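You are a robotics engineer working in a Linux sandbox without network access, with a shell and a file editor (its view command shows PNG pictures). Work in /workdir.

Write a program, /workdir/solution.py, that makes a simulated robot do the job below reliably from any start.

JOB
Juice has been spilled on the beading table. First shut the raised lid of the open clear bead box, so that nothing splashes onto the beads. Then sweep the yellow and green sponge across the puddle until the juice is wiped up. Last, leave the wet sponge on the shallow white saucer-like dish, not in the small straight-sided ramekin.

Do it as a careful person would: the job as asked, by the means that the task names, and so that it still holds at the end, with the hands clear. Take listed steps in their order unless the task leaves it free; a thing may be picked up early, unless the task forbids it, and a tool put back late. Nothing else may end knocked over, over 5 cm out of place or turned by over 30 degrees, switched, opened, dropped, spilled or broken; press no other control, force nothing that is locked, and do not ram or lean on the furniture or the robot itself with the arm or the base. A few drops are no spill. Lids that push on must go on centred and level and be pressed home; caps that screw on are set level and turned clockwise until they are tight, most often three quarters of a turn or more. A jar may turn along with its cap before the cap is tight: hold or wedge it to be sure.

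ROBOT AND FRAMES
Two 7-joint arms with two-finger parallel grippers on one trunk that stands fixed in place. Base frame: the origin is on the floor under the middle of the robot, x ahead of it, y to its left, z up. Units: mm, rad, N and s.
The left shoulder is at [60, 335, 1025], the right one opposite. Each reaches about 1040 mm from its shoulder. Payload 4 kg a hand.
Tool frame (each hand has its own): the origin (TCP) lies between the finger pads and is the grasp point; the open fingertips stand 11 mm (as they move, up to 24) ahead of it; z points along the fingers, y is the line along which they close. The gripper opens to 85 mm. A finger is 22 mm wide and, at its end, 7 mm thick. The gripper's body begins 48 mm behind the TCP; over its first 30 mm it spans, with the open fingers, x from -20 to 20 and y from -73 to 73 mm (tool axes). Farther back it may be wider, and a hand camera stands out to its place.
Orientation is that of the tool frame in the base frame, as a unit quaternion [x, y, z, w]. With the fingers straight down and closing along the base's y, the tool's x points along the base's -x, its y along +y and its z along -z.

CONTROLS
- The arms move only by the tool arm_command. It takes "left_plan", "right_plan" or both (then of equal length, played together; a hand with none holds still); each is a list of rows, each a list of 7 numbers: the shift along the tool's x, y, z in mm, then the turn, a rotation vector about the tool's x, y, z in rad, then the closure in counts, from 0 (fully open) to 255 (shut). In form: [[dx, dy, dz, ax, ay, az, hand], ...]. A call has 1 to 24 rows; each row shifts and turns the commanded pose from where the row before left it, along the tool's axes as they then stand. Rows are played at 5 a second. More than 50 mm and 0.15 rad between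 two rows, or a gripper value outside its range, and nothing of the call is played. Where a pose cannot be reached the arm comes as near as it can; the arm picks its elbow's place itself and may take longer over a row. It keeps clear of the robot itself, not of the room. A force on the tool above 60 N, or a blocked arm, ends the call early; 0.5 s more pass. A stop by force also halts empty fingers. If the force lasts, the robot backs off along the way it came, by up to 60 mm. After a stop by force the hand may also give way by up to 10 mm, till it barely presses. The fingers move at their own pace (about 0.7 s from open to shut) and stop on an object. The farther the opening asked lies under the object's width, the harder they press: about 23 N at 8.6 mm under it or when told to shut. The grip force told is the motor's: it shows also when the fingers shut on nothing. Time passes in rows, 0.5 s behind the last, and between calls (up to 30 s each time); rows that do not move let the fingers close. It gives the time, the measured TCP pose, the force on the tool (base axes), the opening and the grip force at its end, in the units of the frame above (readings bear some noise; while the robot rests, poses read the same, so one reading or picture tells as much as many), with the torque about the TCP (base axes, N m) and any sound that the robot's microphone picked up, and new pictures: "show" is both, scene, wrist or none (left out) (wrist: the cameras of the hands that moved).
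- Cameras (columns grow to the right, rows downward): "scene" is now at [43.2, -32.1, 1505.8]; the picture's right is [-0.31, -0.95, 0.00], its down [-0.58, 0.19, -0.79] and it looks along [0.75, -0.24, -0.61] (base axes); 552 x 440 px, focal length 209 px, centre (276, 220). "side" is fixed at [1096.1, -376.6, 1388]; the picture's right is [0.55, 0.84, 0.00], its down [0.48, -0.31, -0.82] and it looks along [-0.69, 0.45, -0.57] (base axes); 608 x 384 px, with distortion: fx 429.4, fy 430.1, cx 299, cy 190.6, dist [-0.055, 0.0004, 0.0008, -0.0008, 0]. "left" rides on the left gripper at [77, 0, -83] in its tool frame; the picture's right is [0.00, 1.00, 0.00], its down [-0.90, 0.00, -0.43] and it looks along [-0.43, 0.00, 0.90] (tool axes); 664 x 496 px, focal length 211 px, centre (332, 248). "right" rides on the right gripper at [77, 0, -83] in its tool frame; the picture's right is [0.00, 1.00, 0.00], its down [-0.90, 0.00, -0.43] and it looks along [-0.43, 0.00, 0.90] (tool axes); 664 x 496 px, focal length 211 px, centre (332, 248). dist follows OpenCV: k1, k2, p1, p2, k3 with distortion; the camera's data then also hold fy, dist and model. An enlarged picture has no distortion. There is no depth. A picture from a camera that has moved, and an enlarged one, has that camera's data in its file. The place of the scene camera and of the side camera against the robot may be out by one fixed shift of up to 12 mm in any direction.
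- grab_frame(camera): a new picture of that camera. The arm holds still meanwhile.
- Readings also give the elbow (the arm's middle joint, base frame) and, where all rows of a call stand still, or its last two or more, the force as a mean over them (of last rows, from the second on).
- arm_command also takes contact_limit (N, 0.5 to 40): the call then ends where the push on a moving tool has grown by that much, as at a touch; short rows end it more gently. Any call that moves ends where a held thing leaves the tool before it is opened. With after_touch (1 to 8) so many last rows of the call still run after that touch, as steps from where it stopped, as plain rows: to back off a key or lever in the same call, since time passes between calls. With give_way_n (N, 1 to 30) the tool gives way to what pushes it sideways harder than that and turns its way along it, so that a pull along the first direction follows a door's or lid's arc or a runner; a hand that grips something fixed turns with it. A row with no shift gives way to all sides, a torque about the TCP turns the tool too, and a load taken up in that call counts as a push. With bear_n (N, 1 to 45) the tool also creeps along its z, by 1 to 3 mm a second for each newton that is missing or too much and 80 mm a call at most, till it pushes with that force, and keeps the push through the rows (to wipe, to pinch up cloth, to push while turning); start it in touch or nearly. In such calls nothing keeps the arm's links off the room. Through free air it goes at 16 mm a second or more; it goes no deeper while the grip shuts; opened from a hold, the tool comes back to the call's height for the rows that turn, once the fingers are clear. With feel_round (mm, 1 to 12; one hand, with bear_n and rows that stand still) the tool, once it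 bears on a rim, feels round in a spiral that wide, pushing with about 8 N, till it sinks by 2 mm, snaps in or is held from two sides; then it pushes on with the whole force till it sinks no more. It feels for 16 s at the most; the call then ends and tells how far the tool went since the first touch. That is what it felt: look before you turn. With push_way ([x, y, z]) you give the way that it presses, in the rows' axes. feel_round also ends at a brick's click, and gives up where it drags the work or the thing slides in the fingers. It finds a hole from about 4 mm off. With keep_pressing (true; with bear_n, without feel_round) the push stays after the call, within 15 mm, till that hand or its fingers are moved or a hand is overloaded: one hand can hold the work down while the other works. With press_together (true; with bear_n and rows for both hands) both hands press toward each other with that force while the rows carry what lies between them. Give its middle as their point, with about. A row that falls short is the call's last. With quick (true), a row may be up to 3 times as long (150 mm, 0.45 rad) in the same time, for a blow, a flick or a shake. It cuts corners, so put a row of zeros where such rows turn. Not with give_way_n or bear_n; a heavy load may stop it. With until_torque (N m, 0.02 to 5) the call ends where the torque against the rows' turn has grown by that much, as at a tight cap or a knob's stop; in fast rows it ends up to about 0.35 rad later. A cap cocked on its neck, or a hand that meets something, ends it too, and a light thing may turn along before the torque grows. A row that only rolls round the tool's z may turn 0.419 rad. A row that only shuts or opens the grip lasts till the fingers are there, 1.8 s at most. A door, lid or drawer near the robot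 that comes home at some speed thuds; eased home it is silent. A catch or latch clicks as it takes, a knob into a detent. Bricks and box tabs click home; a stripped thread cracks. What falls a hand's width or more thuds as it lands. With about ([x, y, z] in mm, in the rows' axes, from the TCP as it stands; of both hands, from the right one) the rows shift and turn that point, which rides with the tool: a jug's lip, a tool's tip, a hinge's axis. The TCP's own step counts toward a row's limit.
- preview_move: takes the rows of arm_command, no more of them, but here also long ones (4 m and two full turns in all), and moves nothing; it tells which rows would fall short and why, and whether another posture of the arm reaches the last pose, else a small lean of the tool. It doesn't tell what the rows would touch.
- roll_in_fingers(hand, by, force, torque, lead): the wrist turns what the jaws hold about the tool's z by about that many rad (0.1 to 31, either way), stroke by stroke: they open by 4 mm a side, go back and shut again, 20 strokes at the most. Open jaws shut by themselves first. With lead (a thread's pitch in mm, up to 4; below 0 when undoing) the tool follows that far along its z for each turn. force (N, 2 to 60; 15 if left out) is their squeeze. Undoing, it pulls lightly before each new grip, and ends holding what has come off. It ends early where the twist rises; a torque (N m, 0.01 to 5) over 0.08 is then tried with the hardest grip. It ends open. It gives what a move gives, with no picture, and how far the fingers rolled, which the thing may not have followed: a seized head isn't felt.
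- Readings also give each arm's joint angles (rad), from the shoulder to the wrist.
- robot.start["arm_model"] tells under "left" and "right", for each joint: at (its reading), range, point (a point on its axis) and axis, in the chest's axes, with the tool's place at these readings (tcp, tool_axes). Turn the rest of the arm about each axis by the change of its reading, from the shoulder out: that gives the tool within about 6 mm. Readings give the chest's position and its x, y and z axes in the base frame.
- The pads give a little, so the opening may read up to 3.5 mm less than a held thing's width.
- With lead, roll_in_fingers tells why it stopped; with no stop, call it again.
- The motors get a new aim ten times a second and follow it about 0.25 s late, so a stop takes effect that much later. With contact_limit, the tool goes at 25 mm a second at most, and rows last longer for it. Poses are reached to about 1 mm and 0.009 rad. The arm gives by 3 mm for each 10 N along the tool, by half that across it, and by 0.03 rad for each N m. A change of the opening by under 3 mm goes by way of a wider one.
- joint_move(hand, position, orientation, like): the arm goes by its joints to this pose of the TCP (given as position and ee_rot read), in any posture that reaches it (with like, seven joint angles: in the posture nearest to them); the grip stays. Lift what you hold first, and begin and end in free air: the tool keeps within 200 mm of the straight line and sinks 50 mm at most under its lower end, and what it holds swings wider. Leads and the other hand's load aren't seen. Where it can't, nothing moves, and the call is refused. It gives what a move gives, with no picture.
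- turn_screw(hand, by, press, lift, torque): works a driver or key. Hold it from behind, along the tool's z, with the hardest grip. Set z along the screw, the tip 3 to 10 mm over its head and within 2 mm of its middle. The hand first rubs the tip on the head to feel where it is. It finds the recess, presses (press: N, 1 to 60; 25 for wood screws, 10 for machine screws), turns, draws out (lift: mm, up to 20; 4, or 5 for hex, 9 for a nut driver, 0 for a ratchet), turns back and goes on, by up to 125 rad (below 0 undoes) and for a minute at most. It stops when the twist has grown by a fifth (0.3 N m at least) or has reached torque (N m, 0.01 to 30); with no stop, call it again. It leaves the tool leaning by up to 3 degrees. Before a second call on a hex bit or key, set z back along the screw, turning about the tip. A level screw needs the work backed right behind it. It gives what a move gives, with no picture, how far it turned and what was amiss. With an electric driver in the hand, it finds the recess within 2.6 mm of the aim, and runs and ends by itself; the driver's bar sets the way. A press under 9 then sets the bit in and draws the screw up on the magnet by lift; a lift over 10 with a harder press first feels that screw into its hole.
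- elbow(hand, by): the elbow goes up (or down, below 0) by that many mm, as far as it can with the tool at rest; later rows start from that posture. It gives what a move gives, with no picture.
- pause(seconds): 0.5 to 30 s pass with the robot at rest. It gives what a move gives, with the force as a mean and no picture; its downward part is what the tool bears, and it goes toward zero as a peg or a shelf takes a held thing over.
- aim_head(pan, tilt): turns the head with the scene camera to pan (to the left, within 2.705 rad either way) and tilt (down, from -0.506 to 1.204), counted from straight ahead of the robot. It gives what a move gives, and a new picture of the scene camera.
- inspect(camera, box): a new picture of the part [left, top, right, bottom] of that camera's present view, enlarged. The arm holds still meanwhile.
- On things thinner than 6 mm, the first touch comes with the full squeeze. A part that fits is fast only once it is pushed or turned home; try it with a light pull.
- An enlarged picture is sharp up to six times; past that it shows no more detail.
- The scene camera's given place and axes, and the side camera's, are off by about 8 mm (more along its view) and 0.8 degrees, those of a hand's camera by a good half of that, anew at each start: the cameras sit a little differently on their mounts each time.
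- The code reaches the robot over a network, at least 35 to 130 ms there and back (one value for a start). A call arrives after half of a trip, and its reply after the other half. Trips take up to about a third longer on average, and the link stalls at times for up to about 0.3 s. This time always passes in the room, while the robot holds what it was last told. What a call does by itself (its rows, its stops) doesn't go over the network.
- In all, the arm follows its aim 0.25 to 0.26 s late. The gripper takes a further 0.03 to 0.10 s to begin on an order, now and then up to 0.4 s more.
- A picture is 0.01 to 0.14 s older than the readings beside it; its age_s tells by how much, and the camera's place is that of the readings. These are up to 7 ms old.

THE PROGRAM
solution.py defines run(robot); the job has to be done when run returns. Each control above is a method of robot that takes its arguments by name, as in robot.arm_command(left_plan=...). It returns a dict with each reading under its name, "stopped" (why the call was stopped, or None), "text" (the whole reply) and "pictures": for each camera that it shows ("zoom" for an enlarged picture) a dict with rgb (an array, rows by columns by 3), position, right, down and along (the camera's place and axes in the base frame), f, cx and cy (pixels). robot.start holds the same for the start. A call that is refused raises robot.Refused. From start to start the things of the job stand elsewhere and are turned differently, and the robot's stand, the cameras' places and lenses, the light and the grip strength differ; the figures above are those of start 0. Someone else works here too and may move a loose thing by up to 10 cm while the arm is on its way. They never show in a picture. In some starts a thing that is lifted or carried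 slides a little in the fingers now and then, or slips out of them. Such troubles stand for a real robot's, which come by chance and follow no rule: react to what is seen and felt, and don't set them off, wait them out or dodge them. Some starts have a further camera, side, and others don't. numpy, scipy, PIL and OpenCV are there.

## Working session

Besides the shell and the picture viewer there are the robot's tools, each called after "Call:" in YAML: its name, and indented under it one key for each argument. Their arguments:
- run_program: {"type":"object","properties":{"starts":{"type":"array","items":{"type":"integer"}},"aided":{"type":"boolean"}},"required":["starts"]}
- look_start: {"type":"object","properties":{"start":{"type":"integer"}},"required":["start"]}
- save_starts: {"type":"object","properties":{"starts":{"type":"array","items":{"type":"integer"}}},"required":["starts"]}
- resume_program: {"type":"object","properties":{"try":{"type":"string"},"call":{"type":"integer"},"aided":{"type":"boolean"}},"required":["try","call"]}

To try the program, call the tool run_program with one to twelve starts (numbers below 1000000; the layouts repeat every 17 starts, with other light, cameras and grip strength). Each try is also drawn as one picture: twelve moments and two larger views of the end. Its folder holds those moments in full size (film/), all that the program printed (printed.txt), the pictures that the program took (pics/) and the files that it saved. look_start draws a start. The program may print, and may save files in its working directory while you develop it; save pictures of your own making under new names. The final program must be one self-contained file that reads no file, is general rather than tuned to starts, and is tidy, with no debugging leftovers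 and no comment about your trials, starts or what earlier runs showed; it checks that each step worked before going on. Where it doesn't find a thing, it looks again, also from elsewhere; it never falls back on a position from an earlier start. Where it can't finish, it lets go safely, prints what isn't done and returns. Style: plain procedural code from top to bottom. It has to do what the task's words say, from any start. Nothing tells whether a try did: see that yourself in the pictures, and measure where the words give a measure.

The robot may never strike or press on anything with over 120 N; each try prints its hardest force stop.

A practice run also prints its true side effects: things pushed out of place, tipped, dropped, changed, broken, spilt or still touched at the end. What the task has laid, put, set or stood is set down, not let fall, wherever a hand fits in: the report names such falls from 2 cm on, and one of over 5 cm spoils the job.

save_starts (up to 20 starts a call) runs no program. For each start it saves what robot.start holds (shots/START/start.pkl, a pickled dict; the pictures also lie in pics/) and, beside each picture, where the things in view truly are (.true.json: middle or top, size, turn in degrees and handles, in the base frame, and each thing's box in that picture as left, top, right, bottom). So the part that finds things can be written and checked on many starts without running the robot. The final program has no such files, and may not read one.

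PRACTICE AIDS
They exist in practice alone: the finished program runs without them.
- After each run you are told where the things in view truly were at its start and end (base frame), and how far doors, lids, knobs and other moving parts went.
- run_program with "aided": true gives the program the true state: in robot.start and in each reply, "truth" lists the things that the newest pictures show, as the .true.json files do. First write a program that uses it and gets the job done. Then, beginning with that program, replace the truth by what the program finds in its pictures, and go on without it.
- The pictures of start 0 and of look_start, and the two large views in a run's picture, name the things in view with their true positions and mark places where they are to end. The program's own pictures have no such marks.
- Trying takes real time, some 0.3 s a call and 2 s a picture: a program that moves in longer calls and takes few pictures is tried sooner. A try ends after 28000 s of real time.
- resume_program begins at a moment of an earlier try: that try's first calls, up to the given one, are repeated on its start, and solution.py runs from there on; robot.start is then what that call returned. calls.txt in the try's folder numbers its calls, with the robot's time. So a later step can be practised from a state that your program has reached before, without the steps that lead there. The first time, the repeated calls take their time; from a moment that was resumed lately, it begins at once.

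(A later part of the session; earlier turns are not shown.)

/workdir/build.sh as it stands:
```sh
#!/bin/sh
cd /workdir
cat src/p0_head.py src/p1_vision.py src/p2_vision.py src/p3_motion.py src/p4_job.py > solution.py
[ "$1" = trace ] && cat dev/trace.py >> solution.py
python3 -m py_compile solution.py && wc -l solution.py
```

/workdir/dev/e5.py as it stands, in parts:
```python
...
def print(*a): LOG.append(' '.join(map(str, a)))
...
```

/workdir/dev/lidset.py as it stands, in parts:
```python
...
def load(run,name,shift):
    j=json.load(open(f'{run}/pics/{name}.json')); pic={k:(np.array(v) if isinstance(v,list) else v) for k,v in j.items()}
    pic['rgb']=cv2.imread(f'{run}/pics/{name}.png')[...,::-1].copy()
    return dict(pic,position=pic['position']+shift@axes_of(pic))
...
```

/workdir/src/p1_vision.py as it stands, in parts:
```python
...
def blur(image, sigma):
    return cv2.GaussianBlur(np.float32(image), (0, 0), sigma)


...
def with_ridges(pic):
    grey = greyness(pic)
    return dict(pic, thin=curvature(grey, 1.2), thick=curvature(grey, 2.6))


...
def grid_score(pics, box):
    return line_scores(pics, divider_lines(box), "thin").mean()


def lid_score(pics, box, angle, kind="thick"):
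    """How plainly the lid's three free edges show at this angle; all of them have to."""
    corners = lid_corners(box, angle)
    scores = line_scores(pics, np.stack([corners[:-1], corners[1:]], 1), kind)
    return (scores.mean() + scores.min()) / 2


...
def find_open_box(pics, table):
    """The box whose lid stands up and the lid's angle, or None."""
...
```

```bash
cd /workdir && cat > dev/t14.py <<'E'
import pickle,glob,sys,time,json,os
from multiprocessing import Pool
exec(''.join(open(f'/workdir/src/{f}.py').read() for f in ('p0_head','p1_vision','p2_vision')))
cv2.setNumThreads(1); np.set_printoptions(precision=1,suppress=True,linewidth=220)
new=greyness
def old(pic):
    rgb = blur(pic["rgb"], 0.6)
    return (rgb.min(2) - rgb.max(2)) / (rgb.min(2) + rgb.max(2) + 20)
G={'1':1,'cool':[.9,1,1.1],'warm':[1.1,1,.9]}
def one(f):
    global greyness
    S=pickle.load(open(f,'rb'))
    if len(S)<4 or S[0]['cam']!='left' or S[1]['cam']!='left' or S[2]['cam']!='left' : return None
    B=[s['box'] for s in S if s['box'] is not None]
    if not B: return None
    b=B[0]; o=f.split('/')[3]; rec={}
    for v,fn in (('old',old),('new',new)):
        greyness=fn
        for g,m in G.items():
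            if v=='old' and g!='1': continue
            for name,idx in (('pair',(0,1)),('appr',(2,))):
                if name=='appr' and g!='1': continue
                pics=[with_ridges(dict(S[i]['pic'],rgb=np.uint8(np.clip(S[i]['pic']['rgb']*np.array(m),0,255)))) for i in idx]
                r=find_open_box(pics,b[2])
                if r is None: rec[v,g,name]=None
                else:
                    d=r[0]-b; d[3]=(d[3]+180)%360-180
                    rec[v,g,name]=(grid_score(pics,r[0]),lid_score(pics,*r),np.linalg.norm(d[:2]),d[2],d[3],r[1])
    return o,rec
F=sorted(f for f in glob.glob('/workdir/runs/0*/shots.pkl') if f.split('/')[3][:3] in ('009','010','011','012','016'))
with Pool(2) as p: R=[r for r in p.map(one,F,chunksize=1) if r]
pickle.dump(R,open('/tmp/t14.pkl','wb'))
for key in R[0][1]:
    A=np.array([r[key] for o,r in R if r[key] is not None])
    print(key,len(A),'of',len(R),'miss',[o for o,r in R if r[key] is None],f'grid {A[:,0].min():.2f}/{np.median(A[:,0]):.2f} lid {A[:,1].min():.2f}/{np.median(A[:,1]):.2f} dxy {A[:,2].max():.1f} dz {np.abs(A[:,3]).max():.1f} dyaw {np.abs(A[:,4]).max():.1f} ang {A[:,5].min()}..{A[:,5].max()}')
E
time python3 dev/t14.py
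```

```text
('old', '1', 'pair') 39 of 39 miss [] grid 0.57/0.70 lid 0.50/0.76 dxy 0.3 dz 0.6 dyaw 0.1 ang 100.0..101.0
('old', '1', 'appr') 39 of 39 miss [] grid 0.59/0.73 lid 0.42/0.69 dxy 4.4 dz 2.8 dyaw 0.5 ang 100.0..101.0
('new', '1', 'pair') 39 of 39 miss [] grid 0.59/0.70 lid 0.64/0.77 dxy 0.5 dz 1.6 dyaw 0.0 ang 100.0..101.0
('new', '1', 'appr') 39 of 39 miss [] grid 0.62/0.72 lid 0.58/0.69 dxy 4.1 dz 2.7 dyaw 0.4 ang 100.0..101.0
('new', 'cool', 'pair') 39 of 39 miss [] grid 0.43/0.68 lid 0.64/0.76 dxy 0.4 dz 1.3 dyaw 0.1 ang 100.0..101.0
('new', 'warm', 'pair') 39 of 39 miss [] grid 0.60/0.71 lid 0.65/0.77 dxy 0.4 dz 1.4 dyaw 0.1 ang 100.0..101.0
real	8m6.320s
user	15m45.858s
sys	0m4.410s
```

```bash
cd /workdir && ./build.sh && md5sum solution.py && awk 'length>120' solution.py | wc -l && python3 - <<'E'
import ast,re
s=open('solution.py').read(); t=ast.parse(s)
names=[n.name for n in t.body if isinstance(n,ast.FunctionDef)]
for n in t.body:
    if isinstance(n,ast.Assign):
        for x in ast.walk(n.targets[0]):
            if isinstance(x,ast.Name): names.append(x.id)
print([n for n in names if len(re.findall(r'\b'+n+r'\b',s))<2])
print(re.findall(r'open\(|pickle|truth',s))
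E
python3 -c "
for s in (340189,11111,22224,45678,98765,123457,234568,365001,478123): print(s,s%17)"
```

```text
761 solution.py
3a6217222e2c619c5d081371bdf9f75e  solution.py
0
['run']
[]
340189 2
11111 10
22224 5
45678 16
98765 12
123457 3
234568 2
365001 11
478123 15
```

Call:
run_program:
  starts: [340189,11111,22224,45678,98765,123457,234568,365001,478123]

```text
start 340189: the program ran to its end; ended at 120 s after 54 calls; force stops 0; side effects: none; picture: runs/021_start340189/film.png
truly, at the start (base frame, mm): far bead box lid middle [771.0, 55.0, 864.0], turned to 100.0 degrees (shut 0.0, open 115.0); sponge middle [495.0, -80.0, 756.0]; repair dish middle [526.0, -210.0, 752.0], turned -177.0 degrees
truly, at the end (base frame, mm): far bead box lid middle [771.0, 157.0, 778.0], turned to -0.0 degrees (shut 0.0, open 115.0); sponge middle [524.0, -210.0, 779.0]; repair dish middle [526.0, -210.0, 752.0], turned -177.0 degrees; short bracelet bar middle [552.0, 602.0, 803.0], turned -142.0 degrees; aqua bead middle [623.0, 326.0, 749.0], turned -109.0 degrees; bracelet price sign middle [562.0, 598.0, 804.0], turned -142.0 degrees; silver link middle [848.0, 556.0, 1078.0], turned to -0.1 degrees (shut 0.0, open 75.0); aqua bead middle [635.0, 312.0, 749.0], turned 0.0 degrees; aqua bead middle [635.0, 297.0, 749.0], turned -35.0 degrees; aqua bead middle [648.0, 296.0, 749.0], turned 44.0 degrees; aqua bead middle [649.0, 271.0, 749.0], turned -119.0 degrees; blue link middle [686.0, 667.0, 908.0], turned to 0.0 degrees (shut 0.0, open 75.0); blue link middle [650.0, 675.0, 886.0], turned to 0.0 degrees (shut 0.0, open 75.0); near bead box lid middle [743.0, 348.0, 778.0], turned to -0.0 degrees (shut 0.0, open 115.0)
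truly, parts that move: far bead box lid turns from 0 (shut) to 115 (open) degrees: 100 at the start, -0 to 100 on the way, -0 at the end; silver link turns from 0 (shut) to 75 (open) degrees: -0.1 at the start, -0.1 to -0.1 on the way, -0.1 at the end; silver link turns from 0 (shut) to 75 (open) degrees: 0 at the start, 0 to 0 on the way, 0 at the end; blue link turns from 0 (shut) to 75 (open) degrees: 0 at the start, 0 to 0 on the way, 0 at the end; blue link turns from 0 (shut) to 75 (open) degrees: 0 at the start, 0 to 0 on the way, 0 at the end; near bead box lid turns from 0 (shut) to 115 (open) degrees: -0 at the start, -0 to -0 on the way, -0 at the end; silver link turns from 0 (shut) to 75 (open) degrees: -0.1 at the start, -0.1 to -0.1 on the way, -0.1 at the end

start 11111: the program ran to its end; ended at 122 s after 54 calls; force stops 0; side effects: none; picture: runs/021_start11111/film.png
truly, at the start (base frame, mm): far bead box lid middle [821.0, 55.0, 864.0], turned to 100.0 degrees (shut 0.0, open 115.0); sponge middle [547.0, 158.0, 756.0]; repair dish middle [586.0, -217.0, 752.0], turned -116.0 degrees
truly, at the end (base frame, mm): far bead box lid middle [822.0, 160.0, 778.0], turned to -0.0 degrees (shut 0.0, open 115.0); sponge middle [584.0, -216.0, 779.0]; repair dish middle [586.0, -217.0, 752.0], turned -116.0 degrees; short bracelet bar middle [602.0, 602.0, 803.0], turned -142.0 degrees; bracelet price sign middle [612.0, 598.0, 804.0], turned -142.0 degrees; aqua bead middle [685.0, 312.0, 749.0], turned 0.0 degrees; aqua bead middle [685.0, 297.0, 749.0], turned -35.0 degrees; aqua bead middle [686.0, 285.0, 749.0], turned 71.0 degrees
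truly, parts that move: far bead box lid turns from 0 (shut) to 115 (open) degrees: 100 at the start, -0 to 100 on the way, -0 at the end; near bead box lid turns from 0 (shut) to 115 (open) degrees: -0 at the start, -0 to -0 on the way, -0 at the end; silver link turns from 0 (shut) to 75 (open) degrees: -0.1 at the start, -0.1 to -0.1 on the way, -0.1 at the end

start 22224: the program ran to its end; ended at 120 s after 51 calls; force stops 0; side effects: none; picture: runs/021_start22224/film.png
truly, at the start (base frame, mm): far bead box lid middle [771.0, 105.0, 864.0], turned to 100.0 degrees (shut 0.0, open 115.0); sponge middle [524.0, -60.0, 756.0]; repair dish middle [647.0, -196.0, 752.0], turned -166.0 degrees
truly, at the end (base frame, mm): far bead box lid middle [771.0, 210.0, 778.0], turned to -0.0 degrees (shut 0.0, open 115.0); sponge middle [645.0, -196.0, 779.0]; repair dish middle [647.0, -196.0, 752.0], turned -166.0 degrees; short bracelet bar middle [552.0, 652.0, 803.0], turned -142.0 degrees; grey bead middle [669.0, 277.0, 748.0], turned -50.0 degrees; grey bead middle [659.0, 257.0, 748.0], turned 8.0 degrees; grey bead middle [669.0, 267.0, 748.0], turned 134.0 degrees; grey bead middle [670.0, 258.0, 748.0], turned 40.0 degrees; near bead box lid middle [743.0, 398.0, 778.0], turned to -0.0 degrees (shut 0.0, open 115.0)
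truly, parts that move: far bead box lid turns from 0 (shut) to 115 (open) degrees: 100 at the start, -0 to 100 on the way, -0 at the end; near bead box lid turns from 0 (shut) to 115 (open) degrees: -0 at the start, -0 to -0 on the way, -0 at the end

start 45678: the program ran to its end; ended at 118 s after 54 calls; force stops 0; side effects: none; picture: runs/021_start45678/film.png
truly, at the start (base frame, mm): far bead box lid middle [771.0, 55.0, 864.0], turned to 100.0 degrees (shut 0.0, open 115.0); sponge middle [719.0, 12.0, 756.0]; repair dish middle [501.0, -220.0, 752.0], turned 175.0 degrees
truly, at the end (base frame, mm): far bead box lid middle [772.0, 160.0, 778.0], turned to -0.0 degrees (shut 0.0, open 115.0); sponge middle [501.0, -221.0, 779.0]; repair dish middle [501.0, -220.0, 752.0], turned 175.0 degrees; short bracelet bar middle [552.0, 602.0, 803.0], turned -142.0 degrees; aqua bead middle [623.0, 326.0, 749.0], turned -109.0 degrees; bracelet price sign middle [562.0, 598.0, 804.0], turned -142.0 degrees; aqua bead middle [637.0, 328.0, 749.0], turned 172.0 degrees; aqua bead middle [635.0, 312.0, 749.0], turned 0.0 degrees; aqua bead middle [635.0, 297.0, 749.0], turned -35.0 degrees; aqua bead middle [651.0, 325.0, 749.0], turned -108.0 degrees; aqua bead middle [648.0, 296.0, 749.0], turned 44.0 degrees; blue link middle [686.0, 667.0, 908.0], turned to 0.0 degrees (shut 0.0, open 75.0); blue link middle [650.0, 675.0, 886.0], turned to 0.0 degrees (shut 0.0, open 75.0); near bead box lid middle [743.0, 348.0, 778.0], turned to -0.0 degrees (shut 0.0, open 115.0)
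truly, parts that move: far bead box lid turns from 0 (shut) to 115 (open) degrees: 100 at the start, -0 to 100 on the way, -0 at the end; blue link turns from 0 (shut) to 75 (open) degrees: 0 at the start, 0 to 0 on the way, 0 at the end; blue link turns from 0 (shut) to 75 (open) degrees: 0 at the start, 0 to 0 on the way, 0 at the end; near bead box lid turns from 0 (shut) to 115 (open) degrees: -0 at the start, -0 to -0 on the way, -0 at the end

start 98765: the program ran to its end; ended at 119 s after 54 calls; force stops 0; side effects: none; picture: runs/021_start98765/film.png
truly, at the start (base frame, mm): far bead box lid middle [821.0, 105.0, 864.0], turned to 100.0 degrees (shut 0.0, open 115.0); sponge middle [631.0, 57.0, 756.0]; repair dish middle [584.0, -203.0, 752.0], turned -92.0 degrees
truly, at the end (base frame, mm): far bead box lid middle [823.0, 210.0, 778.0], turned to -0.0 degrees (shut 0.0, open 115.0); sponge middle [581.0, -204.0, 779.0]; repair dish middle [584.0, -203.0, 752.0], turned -92.0 degrees; aqua bead middle [673.0, 376.0, 749.0], turned -109.0 degrees; aqua bead middle [685.0, 362.0, 749.0], turned 0.0 degrees; aqua bead middle [686.0, 335.0, 749.0], turned 71.0 degrees; aqua bead middle [687.0, 378.0, 749.0], turned 172.0 degrees; aqua bead middle [700.0, 335.0, 749.0], turned 91.0 degrees; aqua bead middle [701.0, 375.0, 749.0], turned -108.0 degrees; aqua bead middle [699.0, 321.0, 749.0], turned -119.0 degrees; short bracelet bar middle [602.0, 652.0, 803.0], turned -142.0 degrees
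truly, parts that move: far bead box lid turns from 0 (shut) to 115 (open) degrees: 100 at the start, -0 to 100 on the way, -0 at the end; near bead box lid turns from 0 (shut) to 115 (open) degrees: -0 at the start, -0 to -0 on the way, -0 at the end

start 123457: the program ran to its end; ended at 118 s after 51 calls; force stops 0; side effects: none; picture: runs/021_start123457/film.png
truly, at the start (base frame, mm): far bead box lid middle [871.0, 55.0, 864.0], turned to 100.0 degrees (shut 0.0, open 115.0); sponge middle [633.0, 68.0, 756.0]; repair dish middle [678.0, -272.0, 752.0], turned 105.0 degrees
truly, at the end (base frame, mm): far bead box lid middle [870.0, 158.0, 778.0], turned to -0.0 degrees (shut 0.0, open 115.0); sponge middle [675.0, -273.0, 779.0]; repair dish middle [678.0, -272.0, 752.0], turned 105.0 degrees; short bracelet bar middle [652.0, 602.0, 803.0], turned -142.0 degrees; bracelet price sign middle [662.0, 598.0, 804.0], turned -142.0 degrees
truly, parts that move: far bead box lid turns from 0 (shut) to 115 (open) degrees: 100 at the start, -0 to 100 on the way, -0 at the end; near bead box lid turns from 0 (shut) to 115 (open) degrees: -0 at the start, -0 to -0 on the way, -0 at the end; tool drawer slides from 0 (shut) to 340 (open) mm: 0 at the start, 0 to 0 on the way, 0 at the end

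start 234568: the program ran to its end; ended at 116 s after 53 calls; force stops 0; side effects: none; picture: runs/021_start234568/film.png
truly, at the start (base frame, mm): far bead box lid middle [771.0, 55.0, 864.0], turned to 100.0 degrees (shut 0.0, open 115.0); sponge middle [495.0, -80.0, 756.0]; repair dish middle [526.0, -210.0, 752.0], turned -177.0 degrees
truly, at the end (base frame, mm): far bead box lid middle [772.0, 160.0, 778.0], turned to -0.0 degrees (shut 0.0, open 115.0); sponge middle [523.0, -211.0, 779.0]; repair dish middle [526.0, -210.0, 752.0], turned -177.0 degrees; short bracelet bar middle [552.0, 602.0, 803.0], turned -142.0 degrees; aqua bead middle [623.0, 338.0, 749.0], turned -98.0 degrees; aqua bead middle [623.0, 326.0, 749.0], turned -109.0 degrees; bracelet price sign middle [562.0, 598.0, 804.0], turned -142.0 degrees; aqua bead middle [637.0, 328.0, 749.0], turned 172.0 degrees; aqua bead middle [635.0, 312.0, 749.0], turned 0.0 degrees; aqua bead middle [635.0, 297.0, 749.0], turned -35.0 degrees; aqua bead middle [651.0, 325.0, 749.0], turned -108.0 degrees; aqua bead middle [648.0, 296.0, 749.0], turned 44.0 degrees; aqua bead middle [650.0, 285.0, 749.0], turned 91.0 degrees; blue link middle [686.0, 667.0, 908.0], turned to 0.0 degrees (shut 0.0, open 75.0); blue link middle [650.0, 675.0, 886.0], turned to 0.0 degrees (shut 0.0, open 75.0); near bead box lid middle [743.0, 348.0, 778.0], turned to -0.0 degrees (shut 0.0, open 115.0)
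truly, parts that move: far bead box lid turns from 0 (shut) to 115 (open) degrees: 100 at the start, -0 to 100 on the way, -0 at the end; blue link turns from 0 (shut) to 75 (open) degrees: 0 at the start, 0 to 0 on the way, 0 at the end; blue link turns from 0 (shut) to 75 (open) degrees: 0 at the start, 0 to 0 on the way, 0 at the end; near bead box lid turns from 0 (shut) to 115 (open) degrees: -0 at the start, -0 to -0 on the way, -0 at the end

start 365001: the program ran to its end; ended at 120 s after 51 calls; force stops 0; side effects: none; picture: runs/021_start365001/film.png
truly, at the start (base frame, mm): far bead box lid middle [771.0, 105.0, 864.0], turned to 100.0 degrees (shut 0.0, open 115.0); sponge middle [597.0, -26.0, 756.0]; repair dish middle [693.0, -222.0, 752.0], turned -79.0 degrees
truly, at the end (base frame, mm): far bead box lid middle [773.0, 210.0, 778.0], turned to -0.0 degrees (shut 0.0, open 115.0); sponge middle [693.0, -221.0, 779.0]; repair dish middle [693.0, -222.0, 752.0], turned -79.0 degrees; short bracelet bar middle [552.0, 652.0, 803.0], turned -142.0 degrees; grey bead middle [670.0, 278.0, 748.0], turned -46.0 degrees; grey bead middle [661.0, 258.0, 748.0], turned 7.0 degrees; grey bead middle [671.0, 258.0, 748.0], turned 38.0 degrees; near bead box lid middle [743.0, 398.0, 778.0], turned to -0.0 degrees (shut 0.0, open 115.0)
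truly, parts that move: far bead box lid turns from 0 (shut) to 115 (open) degrees: 100 at the start, -0 to 100 on the way, -0 at the end; near bead box lid turns from 0 (shut) to 115 (open) degrees: -0 at the start, -0 to -0 on the way, -0 at the end; tool drawer slides from 0 (shut) to 340 (open) mm: 0 at the start, 0 to 0 on the way, 0 at the end

start 478123: the program ran to its end; ended at 118 s after 51 calls; force stops 0; side effects: none; picture: runs/021_start478123/film.png
truly, at the start (base frame, mm): far bead box lid middle [871.0, 105.0, 864.0], turned to 100.0 degrees (shut 0.0, open 115.0); sponge middle [643.0, 110.0, 756.0]; repair dish middle [652.0, -215.0, 752.0], turned 176.0 degrees
truly, at the end (base frame, mm): far bead box lid middle [872.0, 210.0, 778.0], turned to -0.0 degrees (shut 0.0, open 115.0); sponge middle [650.0, -214.0, 779.0]; repair dish middle [652.0, -215.0, 752.0], turned 176.0 degrees
truly, parts that move: far bead box lid turns from 0 (shut) to 115 (open) degrees: 100 at the start, -0 to 100 on the way, -0 at the end; near bead box lid turns from 0 (shut) to 115 (open) degrees: -0 at the start, -0 to -0 on the way, -0 at the end; tool drawer slides from 0 (shut) to 340 (open) mm: 0 at the start, 0 to 0 on the way, 0 at the end
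```

```bash
cd /workdir && cp solution.py dev/final_candidate2.py; for d in runs/021_*; do echo "$d: $(cat $d/printed.txt | tr '\n' '|')"; done; ls runs/021_start11111 runs/021_start11111/film; cat dev/mont.py
```

```text
runs/021_start11111: 
runs/021_start123457: 
runs/021_start22224: 
runs/021_start234568: 
runs/021_start340189: 
runs/021_start365001: 
runs/021_start45678: 
runs/021_start478123: 
runs/021_start98765: 
runs/021_start11111:
calls.txt
film
film.png
pics
printed.txt
solution.py

runs/021_start11111/film:
00_0s.png
01_17s.png
02_29s.png
03_48s.png
04_55s.png
05_66s.png
06_72s.png
07_86s.png
08_93s.png
09_108s.png
10_114s.png
11_122s.png
import sys, cv2, numpy as np, glob, os
def mont(files, cols, w, out):
    ims = []
    h = int(w * 0.75)
    for f in files:
        im = cv2.imread(f); s = min(w / im.shape[1], h / im.shape[0])
        im = cv2.resize(im, None, fx=s, fy=s, interpolation=cv2.INTER_AREA)
        o = np.zeros((h, w, 3), np.uint8); o[:im.shape[0], :im.shape[1]] = im[:h, :w]
        cv2.putText(o, os.path.basename(f)[:-4], (4, 16), 0, 0.5, (0, 0, 255), 1); ims.append(o)
    while len(ims) % cols: ims.append(np.zeros_like(ims[0]))
    cv2.imwrite(out, np.vstack([np.hstack(ims[i:i + cols]) for i in range(0, len(ims), cols)]))
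if __name__ == '__main__':
    mont(sys.argv[3:], int(sys.argv[1]), int(sys.argv[2]), '/tmp/a.png')
```

View /workdir/runs/021_start340189/film.png

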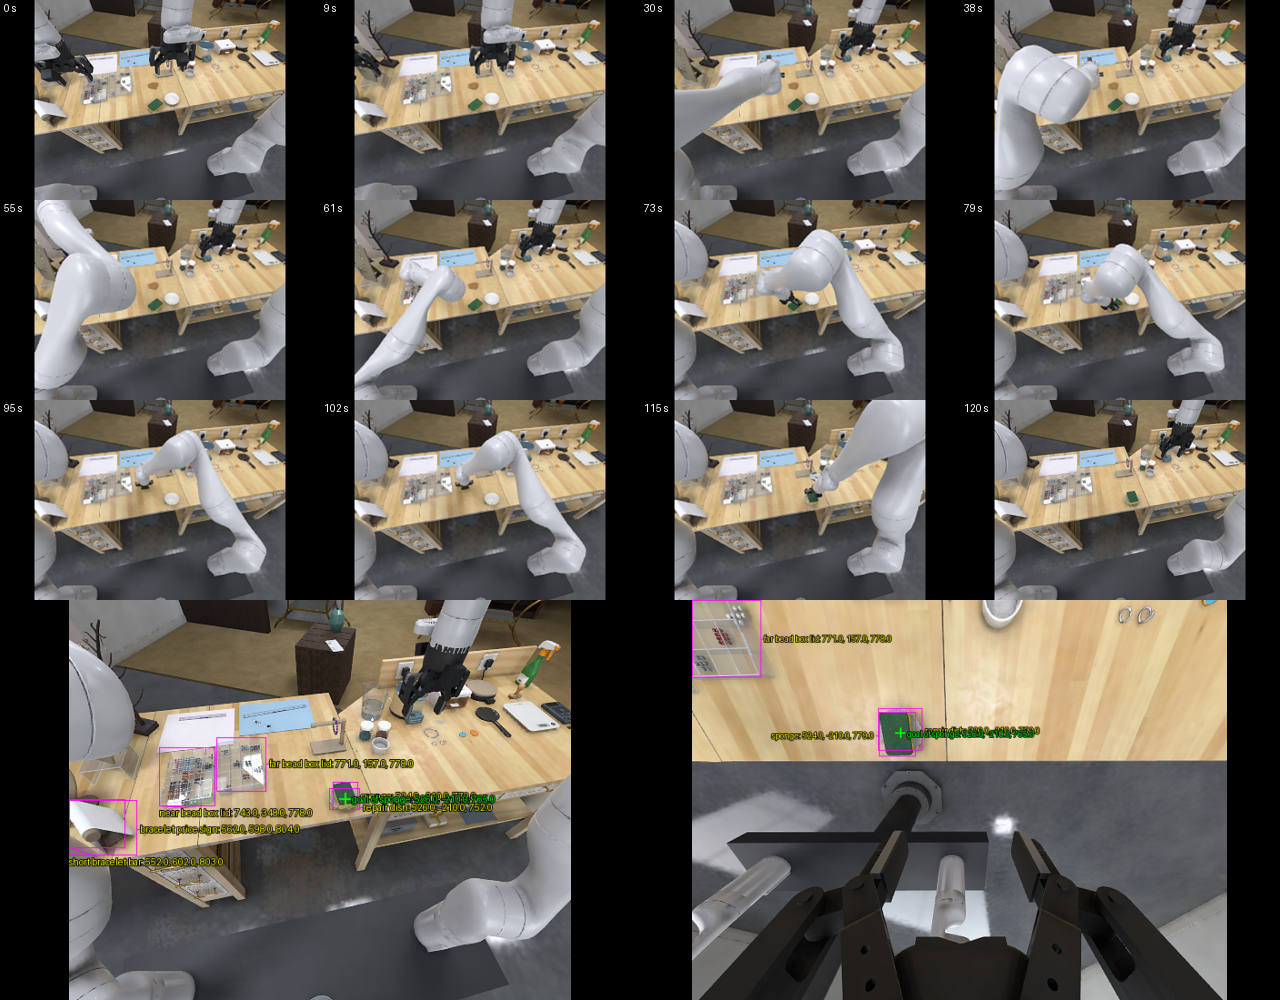

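```bash
python3 -c "
print([17*k+m for k,m in zip((3571,8123,12007,19991,26003,33331,41113,47777,55551),(0,1,4,6,7,8,9,13,14))])"
```

```text
[60707, 138092, 204123, 339853, 442058, 566635, 698930, 812222, 944381]
```

Call:
run_program:
  starts: [60707,138092,204123,339853,442058,566635,698930,812222,944381]

```text
start 60707: the program ran to its end; ended at 115 s after 52 calls; force stops 0; side effects: none; picture: runs/022_start60707/film.png
truly, at the start (base frame, mm): far bead box lid middle [771.0, 6.0, 864.0], turned to 100.0 degrees (shut 0.0, open 115.0); sponge middle [666.0, -31.0, 756.0]; repair dish middle [537.0, -231.0, 752.0], turned 115.0 degrees
truly, at the end (base frame, mm): far bead box lid middle [773.0, 111.0, 778.0], turned to -0.0 degrees (shut 0.0, open 115.0); sponge middle [536.0, -231.0, 779.0]; repair dish middle [537.0, -231.0, 752.0], turned 115.0 degrees; short bracelet bar middle [552.0, 552.0, 803.0], turned -142.0 degrees; bracelet price sign middle [562.0, 548.0, 804.0], turned -142.0 degrees; silver link middle [848.0, 506.0, 1078.0], turned to -0.1 degrees (shut 0.0, open 75.0); blue link middle [686.0, 617.0, 908.0], turned to 0.0 degrees (shut 0.0, open 75.0); blue link middle [650.0, 625.0, 886.0], turned to 0.0 degrees (shut 0.0, open 75.0); navy blue bead middle [621.0, 303.0, 748.0], turned -136.0 degrees; navy blue bead middle [632.0, 324.0, 748.0], turned -158.0 degrees; aqua bead middle [623.0, 288.0, 749.0], turned -98.0 degrees; navy blue bead middle [631.0, 304.0, 748.0], turned 42.0 degrees; aqua bead middle [623.0, 276.0, 749.0], turned -109.0 degrees; blue link middle [723.0, 636.0, 924.0], turned to 0.0 degrees (shut 0.0, open 75.0); aqua bead middle [637.0, 288.0, 749.0], turned 11.0 degrees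; navy blue bead middle [642.0, 303.0, 748.0], turned 159.0 degrees
truly, parts that move: far bead box lid turns from 0 (shut) to 115 (open) degrees: 100 at the start, -0 to 100 on the way, -0 at the end; silver link turns from 0 (shut) to 75 (open) degrees: -0.1 at the start, -0.1 to -0.1 on the way, -0.1 at the end; blue link turns from 0 (shut) to 75 (open) degrees: 0 at the start, 0 to 0 on the way, 0 at the end; blue link turns from 0 (shut) to 75 (open) degrees: 0 at the start, 0 to 0 on the way, 0 at the end; blue link turns from 0 (shut) to 75 (open) degrees: 0 at the start, 0 to 0 on the way, 0 at the end; blue link turns from 0 (shut) to 75 (open) degrees: 0 at the start, 0 to 0 on the way, 0 at the end; near bead box lid turns from 0 (shut) to 115 (open) degrees: -0 at the start, -0 to -0 on the way, -0 at the end

start 138092: the program ran to its end; ended at 116 s after 53 calls; force stops 0; side effects: none; picture: runs/022_start138092/film.png
truly, at the start (base frame, mm): far bead box lid middle [821.0, 105.0, 864.0], turned to 100.0 degrees (shut 0.0, open 115.0); sponge middle [626.0, 64.0, 756.0]; repair dish middle [555.0, -132.0, 752.0], turned 39.0 degrees
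truly, at the end (base frame, mm): far bead box lid middle [821.0, 210.0, 778.0], turned to -0.0 degrees (shut 0.0, open 115.0); sponge middle [552.0, -134.0, 779.0]; repair dish middle [555.0, -132.0, 752.0], turned 39.0 degrees; short bracelet bar middle [602.0, 652.0, 803.0], turned -142.0 degrees
truly, parts that move: far bead box lid turns from 0 (shut) to 115 (open) degrees: 100 at the start, -0 to 100 on the way, -0 at the end; near bead box lid turns from 0 (shut) to 115 (open) degrees: -0 at the start, -0 to -0 on the way, -0 at the end

start 204123: the program ran to its end; ended at 122 s after 54 calls; force stops 0; side effects: none; picture: runs/022_start204123/film.png
truly, at the start (base frame, mm): far bead box lid middle [771.0, 55.0, 864.0], turned to 100.0 degrees (shut 0.0, open 115.0); sponge middle [485.0, 67.0, 756.0]; repair dish middle [628.0, -253.0, 752.0], turned 37.0 degrees; aqua bead middle [637.0, 328.0, 749.0], turned 172.0 degrees
truly, at the end (base frame, mm): far bead box lid middle [773.0, 160.0, 778.0], turned to -0.0 degrees (shut 0.0, open 115.0); sponge middle [626.0, -253.0, 779.0]; repair dish middle [628.0, -253.0, 752.0], turned 37.0 degrees; short bracelet bar middle [552.0, 602.0, 803.0], turned -142.0 degrees; aqua bead middle [623.0, 326.0, 749.0], turned -109.0 degrees; bracelet price sign middle [562.0, 598.0, 804.0], turned -142.0 degrees; aqua bead middle [637.0, 328.0, 749.0], turned 172.0 degrees; aqua bead middle [635.0, 312.0, 749.0], turned 0.0 degrees; aqua bead middle [635.0, 297.0, 749.0], turned -35.0 degrees; aqua bead middle [648.0, 296.0, 749.0], turned 44.0 degrees; blue link middle [686.0, 667.0, 908.0], turned to 0.0 degrees (shut 0.0, open 75.0); blue link middle [650.0, 675.0, 886.0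], turned to 0.0 degrees (shut 0.0, open 75.0); near bead box lid middle [743.0, 348.0, 778.0], turned to -0.0 degrees (shut 0.0, open 115.0)
truly, parts that move: far bead box lid turns from 0 (shut) to 115 (open) degrees: 100 at the start, -0 to 100 on the way, -0 at the end; blue link turns from 0 (shut) to 75 (open) degrees: 0 at the start, 0 to 0 on the way, 0 at the end; blue link turns from 0 (shut) to 75 (open) degrees: 0 at the start, 0 to 0 on the way, 0 at the end; near bead box lid turns from 0 (shut) to 115 (open) degrees: -0 at the start, -0 to -0 on the way, -0 at the end

start 339853: the program ran to its end; ended at 122 s after 53 calls; force stops 0; side effects: none; picture: runs/022_start339853/film.png
truly, at the start (base frame, mm): far bead box lid middle [871.0, 6.0, 864.0], turned to 100.0 degrees (shut 0.0, open 115.0); sponge middle [664.0, -62.0, 756.0]; repair dish middle [798.0, -314.0, 752.0], turned 80.0 degrees
truly, at the end (base frame, mm): far bead box lid middle [871.0, 110.0, 778.0], turned to -0.0 degrees (shut 0.0, open 115.0); sponge middle [797.0, -315.0, 779.0]; repair dish middle [798.0, -314.0, 752.0], turned 80.0 degrees; short bracelet bar middle [652.0, 552.0, 803.0], turned -142.0 degrees; bracelet price sign middle [662.0, 548.0, 804.0], turned -142.0 degrees
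truly, parts that move: far bead box lid turns from 0 (shut) to 115 (open) degrees: 100 at the start, -0 to 100 on the way, -0 at the end; near bead box lid turns from 0 (shut) to 115 (open) degrees: -0 at the start, -0 to -0 on the way, -0 at the end

start 442058: the program ran to its end; ended at 121 s after 52 calls; force stops 0; side effects: none; picture: runs/022_start442058/film.png
truly, at the start (base frame, mm): far bead box lid middle [821.0, 55.0, 864.0], turned to 100.0 degrees (shut 0.0, open 115.0); sponge middle [582.0, 13.0, 756.0]; repair dish middle [720.0, -277.0, 752.0], turned 87.0 degrees
truly, at the end (base frame, mm): far bead box lid middle [823.0, 160.0, 778.0], turned to -0.0 degrees (shut 0.0, open 115.0); sponge middle [718.0, -275.0, 779.0]; repair dish middle [720.0, -277.0, 752.0], turned 87.0 degrees; short bracelet bar middle [602.0, 602.0, 803.0], turned -142.0 degrees; bracelet price sign middle [612.0, 598.0, 804.0], turned -142.0 degrees; aqua bead middle [685.0, 312.0, 749.0], turned 0.0 degrees; aqua bead middle [685.0, 297.0, 749.0], turned -35.0 degrees; aqua bead middle [686.0, 285.0, 749.0], turned 71.0 degrees
truly, parts that move: far bead box lid turns from 0 (shut) to 115 (open) degrees: 100 at the start, -0 to 100 on the way, -0 at the end; near bead box lid turns from 0 (shut) to 115 (open) degrees: -0 at the start, -0 to -0 on the way, -0 at the end; tool drawer slides from 0 (shut) to 340 (open) mm: 0 at the start, 0 to 0 on the way, 0 at the end

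start 566635: the program ran to its end; ended at 114 s after 51 calls; force stops 0; side effects: none; picture: runs/022_start566635/film.png
truly, at the start (base frame, mm): far bead box lid middle [821.0, 55.0, 864.0], turned to 100.0 degrees (shut 0.0, open 115.0); sponge middle [544.0, -160.0, 756.0]; repair dish middle [754.0, -255.0, 752.0], turned 90.0 degrees
truly, at the end (base frame, mm): far bead box lid middle [822.0, 160.0, 778.0], turned to -0.0 degrees (shut 0.0, open 115.0); sponge middle [748.0, -256.0, 778.0]; repair dish middle [754.0, -255.0, 752.0], turned 90.0 degrees; short bracelet bar middle [602.0, 602.0, 803.0], turned -142.0 degrees; bracelet price sign middle [612.0, 598.0, 804.0], turned -142.0 degrees; aqua bead middle [673.0, 326.0, 749.0], turned -109.0 degrees; aqua bead middle [685.0, 312.0, 749.0], turned 0.0 degrees; aqua bead middle [685.0, 297.0, 749.0], turned -35.0 degrees; aqua bead middle [686.0, 285.0, 749.0], turned 71.0 degrees
truly, parts that move: far bead box lid turns from 0 (shut) to 115 (open) degrees: 100 at the start, -0 to 100 on the way, -0 at the end; near bead box lid turns from 0 (shut) to 115 (open) degrees: -0 at the start, -0 to -0 on the way, -0 at the end

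start 698930: the program ran to its end; ended at 115 s after 53 calls; force stops 0; side effects: none; picture: runs/022_start698930/film.png
truly, at the start (base frame, mm): far bead box lid middle [821.0, 55.0, 864.0], turned to 100.0 degrees (shut 0.0, open 115.0); sponge middle [562.0, -43.0, 756.0]; repair dish middle [632.0, -234.0, 752.0], turned -108.0 degrees
truly, at the end (base frame, mm): far bead box lid middle [822.0, 160.0, 778.0], turned to -0.0 degrees (shut 0.0, open 115.0); sponge middle [632.0, -236.0, 779.0]; repair dish middle [632.0, -234.0, 752.0], turned -108.0 degrees; short bracelet bar middle [602.0, 602.0, 803.0], turned -142.0 degrees; bracelet price sign middle [612.0, 598.0, 804.0], turned -142.0 degrees; aqua bead middle [685.0, 312.0, 749.0], turned 0.0 degrees; aqua bead middle [685.0, 297.0, 749.0], turned -35.0 degrees
truly, parts that move: far bead box lid turns from 0 (shut) to 115 (open) degrees: 100 at the start, -0 to 100 on the way, -0 at the end; near bead box lid turns from 0 (shut) to 115 (open) degrees: -0 at the start, -0 to -0 on the way, -0 at the end; silver link turns from 0 (shut) to 75 (open) degrees: -0.1 at the start, -0.1 to -0.1 on the way, -0.1 at the end

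start 812222: the program ran to its end; ended at 117 s after 54 calls; force stops 0; side effects: none; picture: runs/022_start812222/film.png
truly, at the start (base frame, mm): far bead box lid middle [871.0, 6.0, 864.0], turned to 100.0 degrees (shut 0.0, open 115.0); sponge middle [627.0, 17.0, 756.0]; repair dish middle [651.0, -255.0, 752.0], turned -155.0 degrees
truly, at the end (base frame, mm): far bead box lid middle [873.0, 109.0, 778.0], turned to -0.0 degrees (shut 0.0, open 115.0); sponge middle [649.0, -255.0, 779.0]; repair dish middle [651.0, -255.0, 752.0], turned -155.0 degrees; short bracelet bar middle [652.0, 552.0, 803.0], turned -142.0 degrees; bracelet price sign middle [662.0, 548.0, 804.0], turned -142.0 degrees
truly, parts that move: far bead box lid turns from 0 (shut) to 115 (open) degrees: 100 at the start, -0 to 100 on the way, -0 at the end; near bead box lid turns from 0 (shut) to 115 (open) degrees: -0 at the start, -0 to -0 on the way, -0 at the end

start 944381: the program ran to its end; ended at 114 s after 51 calls; force stops 0; side effects: none; picture: runs/022_start944381/film.png
truly, at the start (base frame, mm): far bead box lid middle [821.0, 55.0, 864.0], turned to 100.0 degrees (shut 0.0, open 115.0); sponge middle [587.0, -116.0, 756.0]; repair dish middle [583.0, -269.0, 752.0], turned 4.0 degrees
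truly, at the end (base frame, mm): far bead box lid middle [823.0, 160.0, 778.0], turned to -0.0 degrees (shut 0.0, open 115.0); sponge middle [583.0, -268.0, 779.0]; repair dish middle [583.0, -269.0, 752.0], turned 4.0 degrees; short bracelet bar middle [602.0, 602.0, 803.0], turned -142.0 degrees; bracelet price sign middle [612.0, 598.0, 804.0], turned -142.0 degrees; aqua bead middle [685.0, 312.0, 749.0], turned 0.0 degrees; aqua bead middle [685.0, 297.0, 749.0], turned -35.0 degrees; aqua bead middle [686.0, 285.0, 749.0], turned 71.0 degrees
truly, parts that move: far bead box lid turns from 0 (shut) to 115 (open) degrees: 100 at the start, -0 to 100 on the way, -0 at the end; near bead box lid turns from 0 (shut) to 115 (open) degrees: -0 at the start, -0 to -0 on the way, -0 at the end
```

```bash
cd /workdir && for d in runs/022_*; do echo "$d: $(cat $d/printed.txt | tr '\n' '|')"; done; python3 - <<'E'
import cv2,glob,numpy as np
for run in ('021','022'):
    tiles=[]
    for d in sorted(glob.glob(f'runs/{run}_*')):
        F=sorted(glob.glob(d+'/film/*.png'))
        pair=[]
        for f in (F[1],F[-1]):
            im=cv2.imread(f); h,w=im.shape[:2]
            c=im[int(.22*h):int(.64*h),int(.18*w):int(.70*w)]
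            pair.append(cv2.resize(c,(330,213),interpolation=cv2.INTER_CUBIC))
        t=np.hstack(pair); cv2.putText(t,d.split('start')[1],(4,16),0,0.55,(0,0,255),2); tiles.append(t)
    tiles.append(np.zeros_like(tiles[0]))
    cv2.imwrite(f'/tmp/end_{run}.png',np.vstack([np.hstack(tiles[i:i+2]) for i in range(0,10,2)]))
print(im.shape)
E
```

```text
runs/022_start138092: 
runs/022_start204123: 
runs/022_start339853: 
runs/022_start442058: 
runs/022_start566635: 
runs/022_start60707: 
runs/022_start698930: 
runs/022_start812222: 
runs/022_start944381: 
(400, 640, 3)
```

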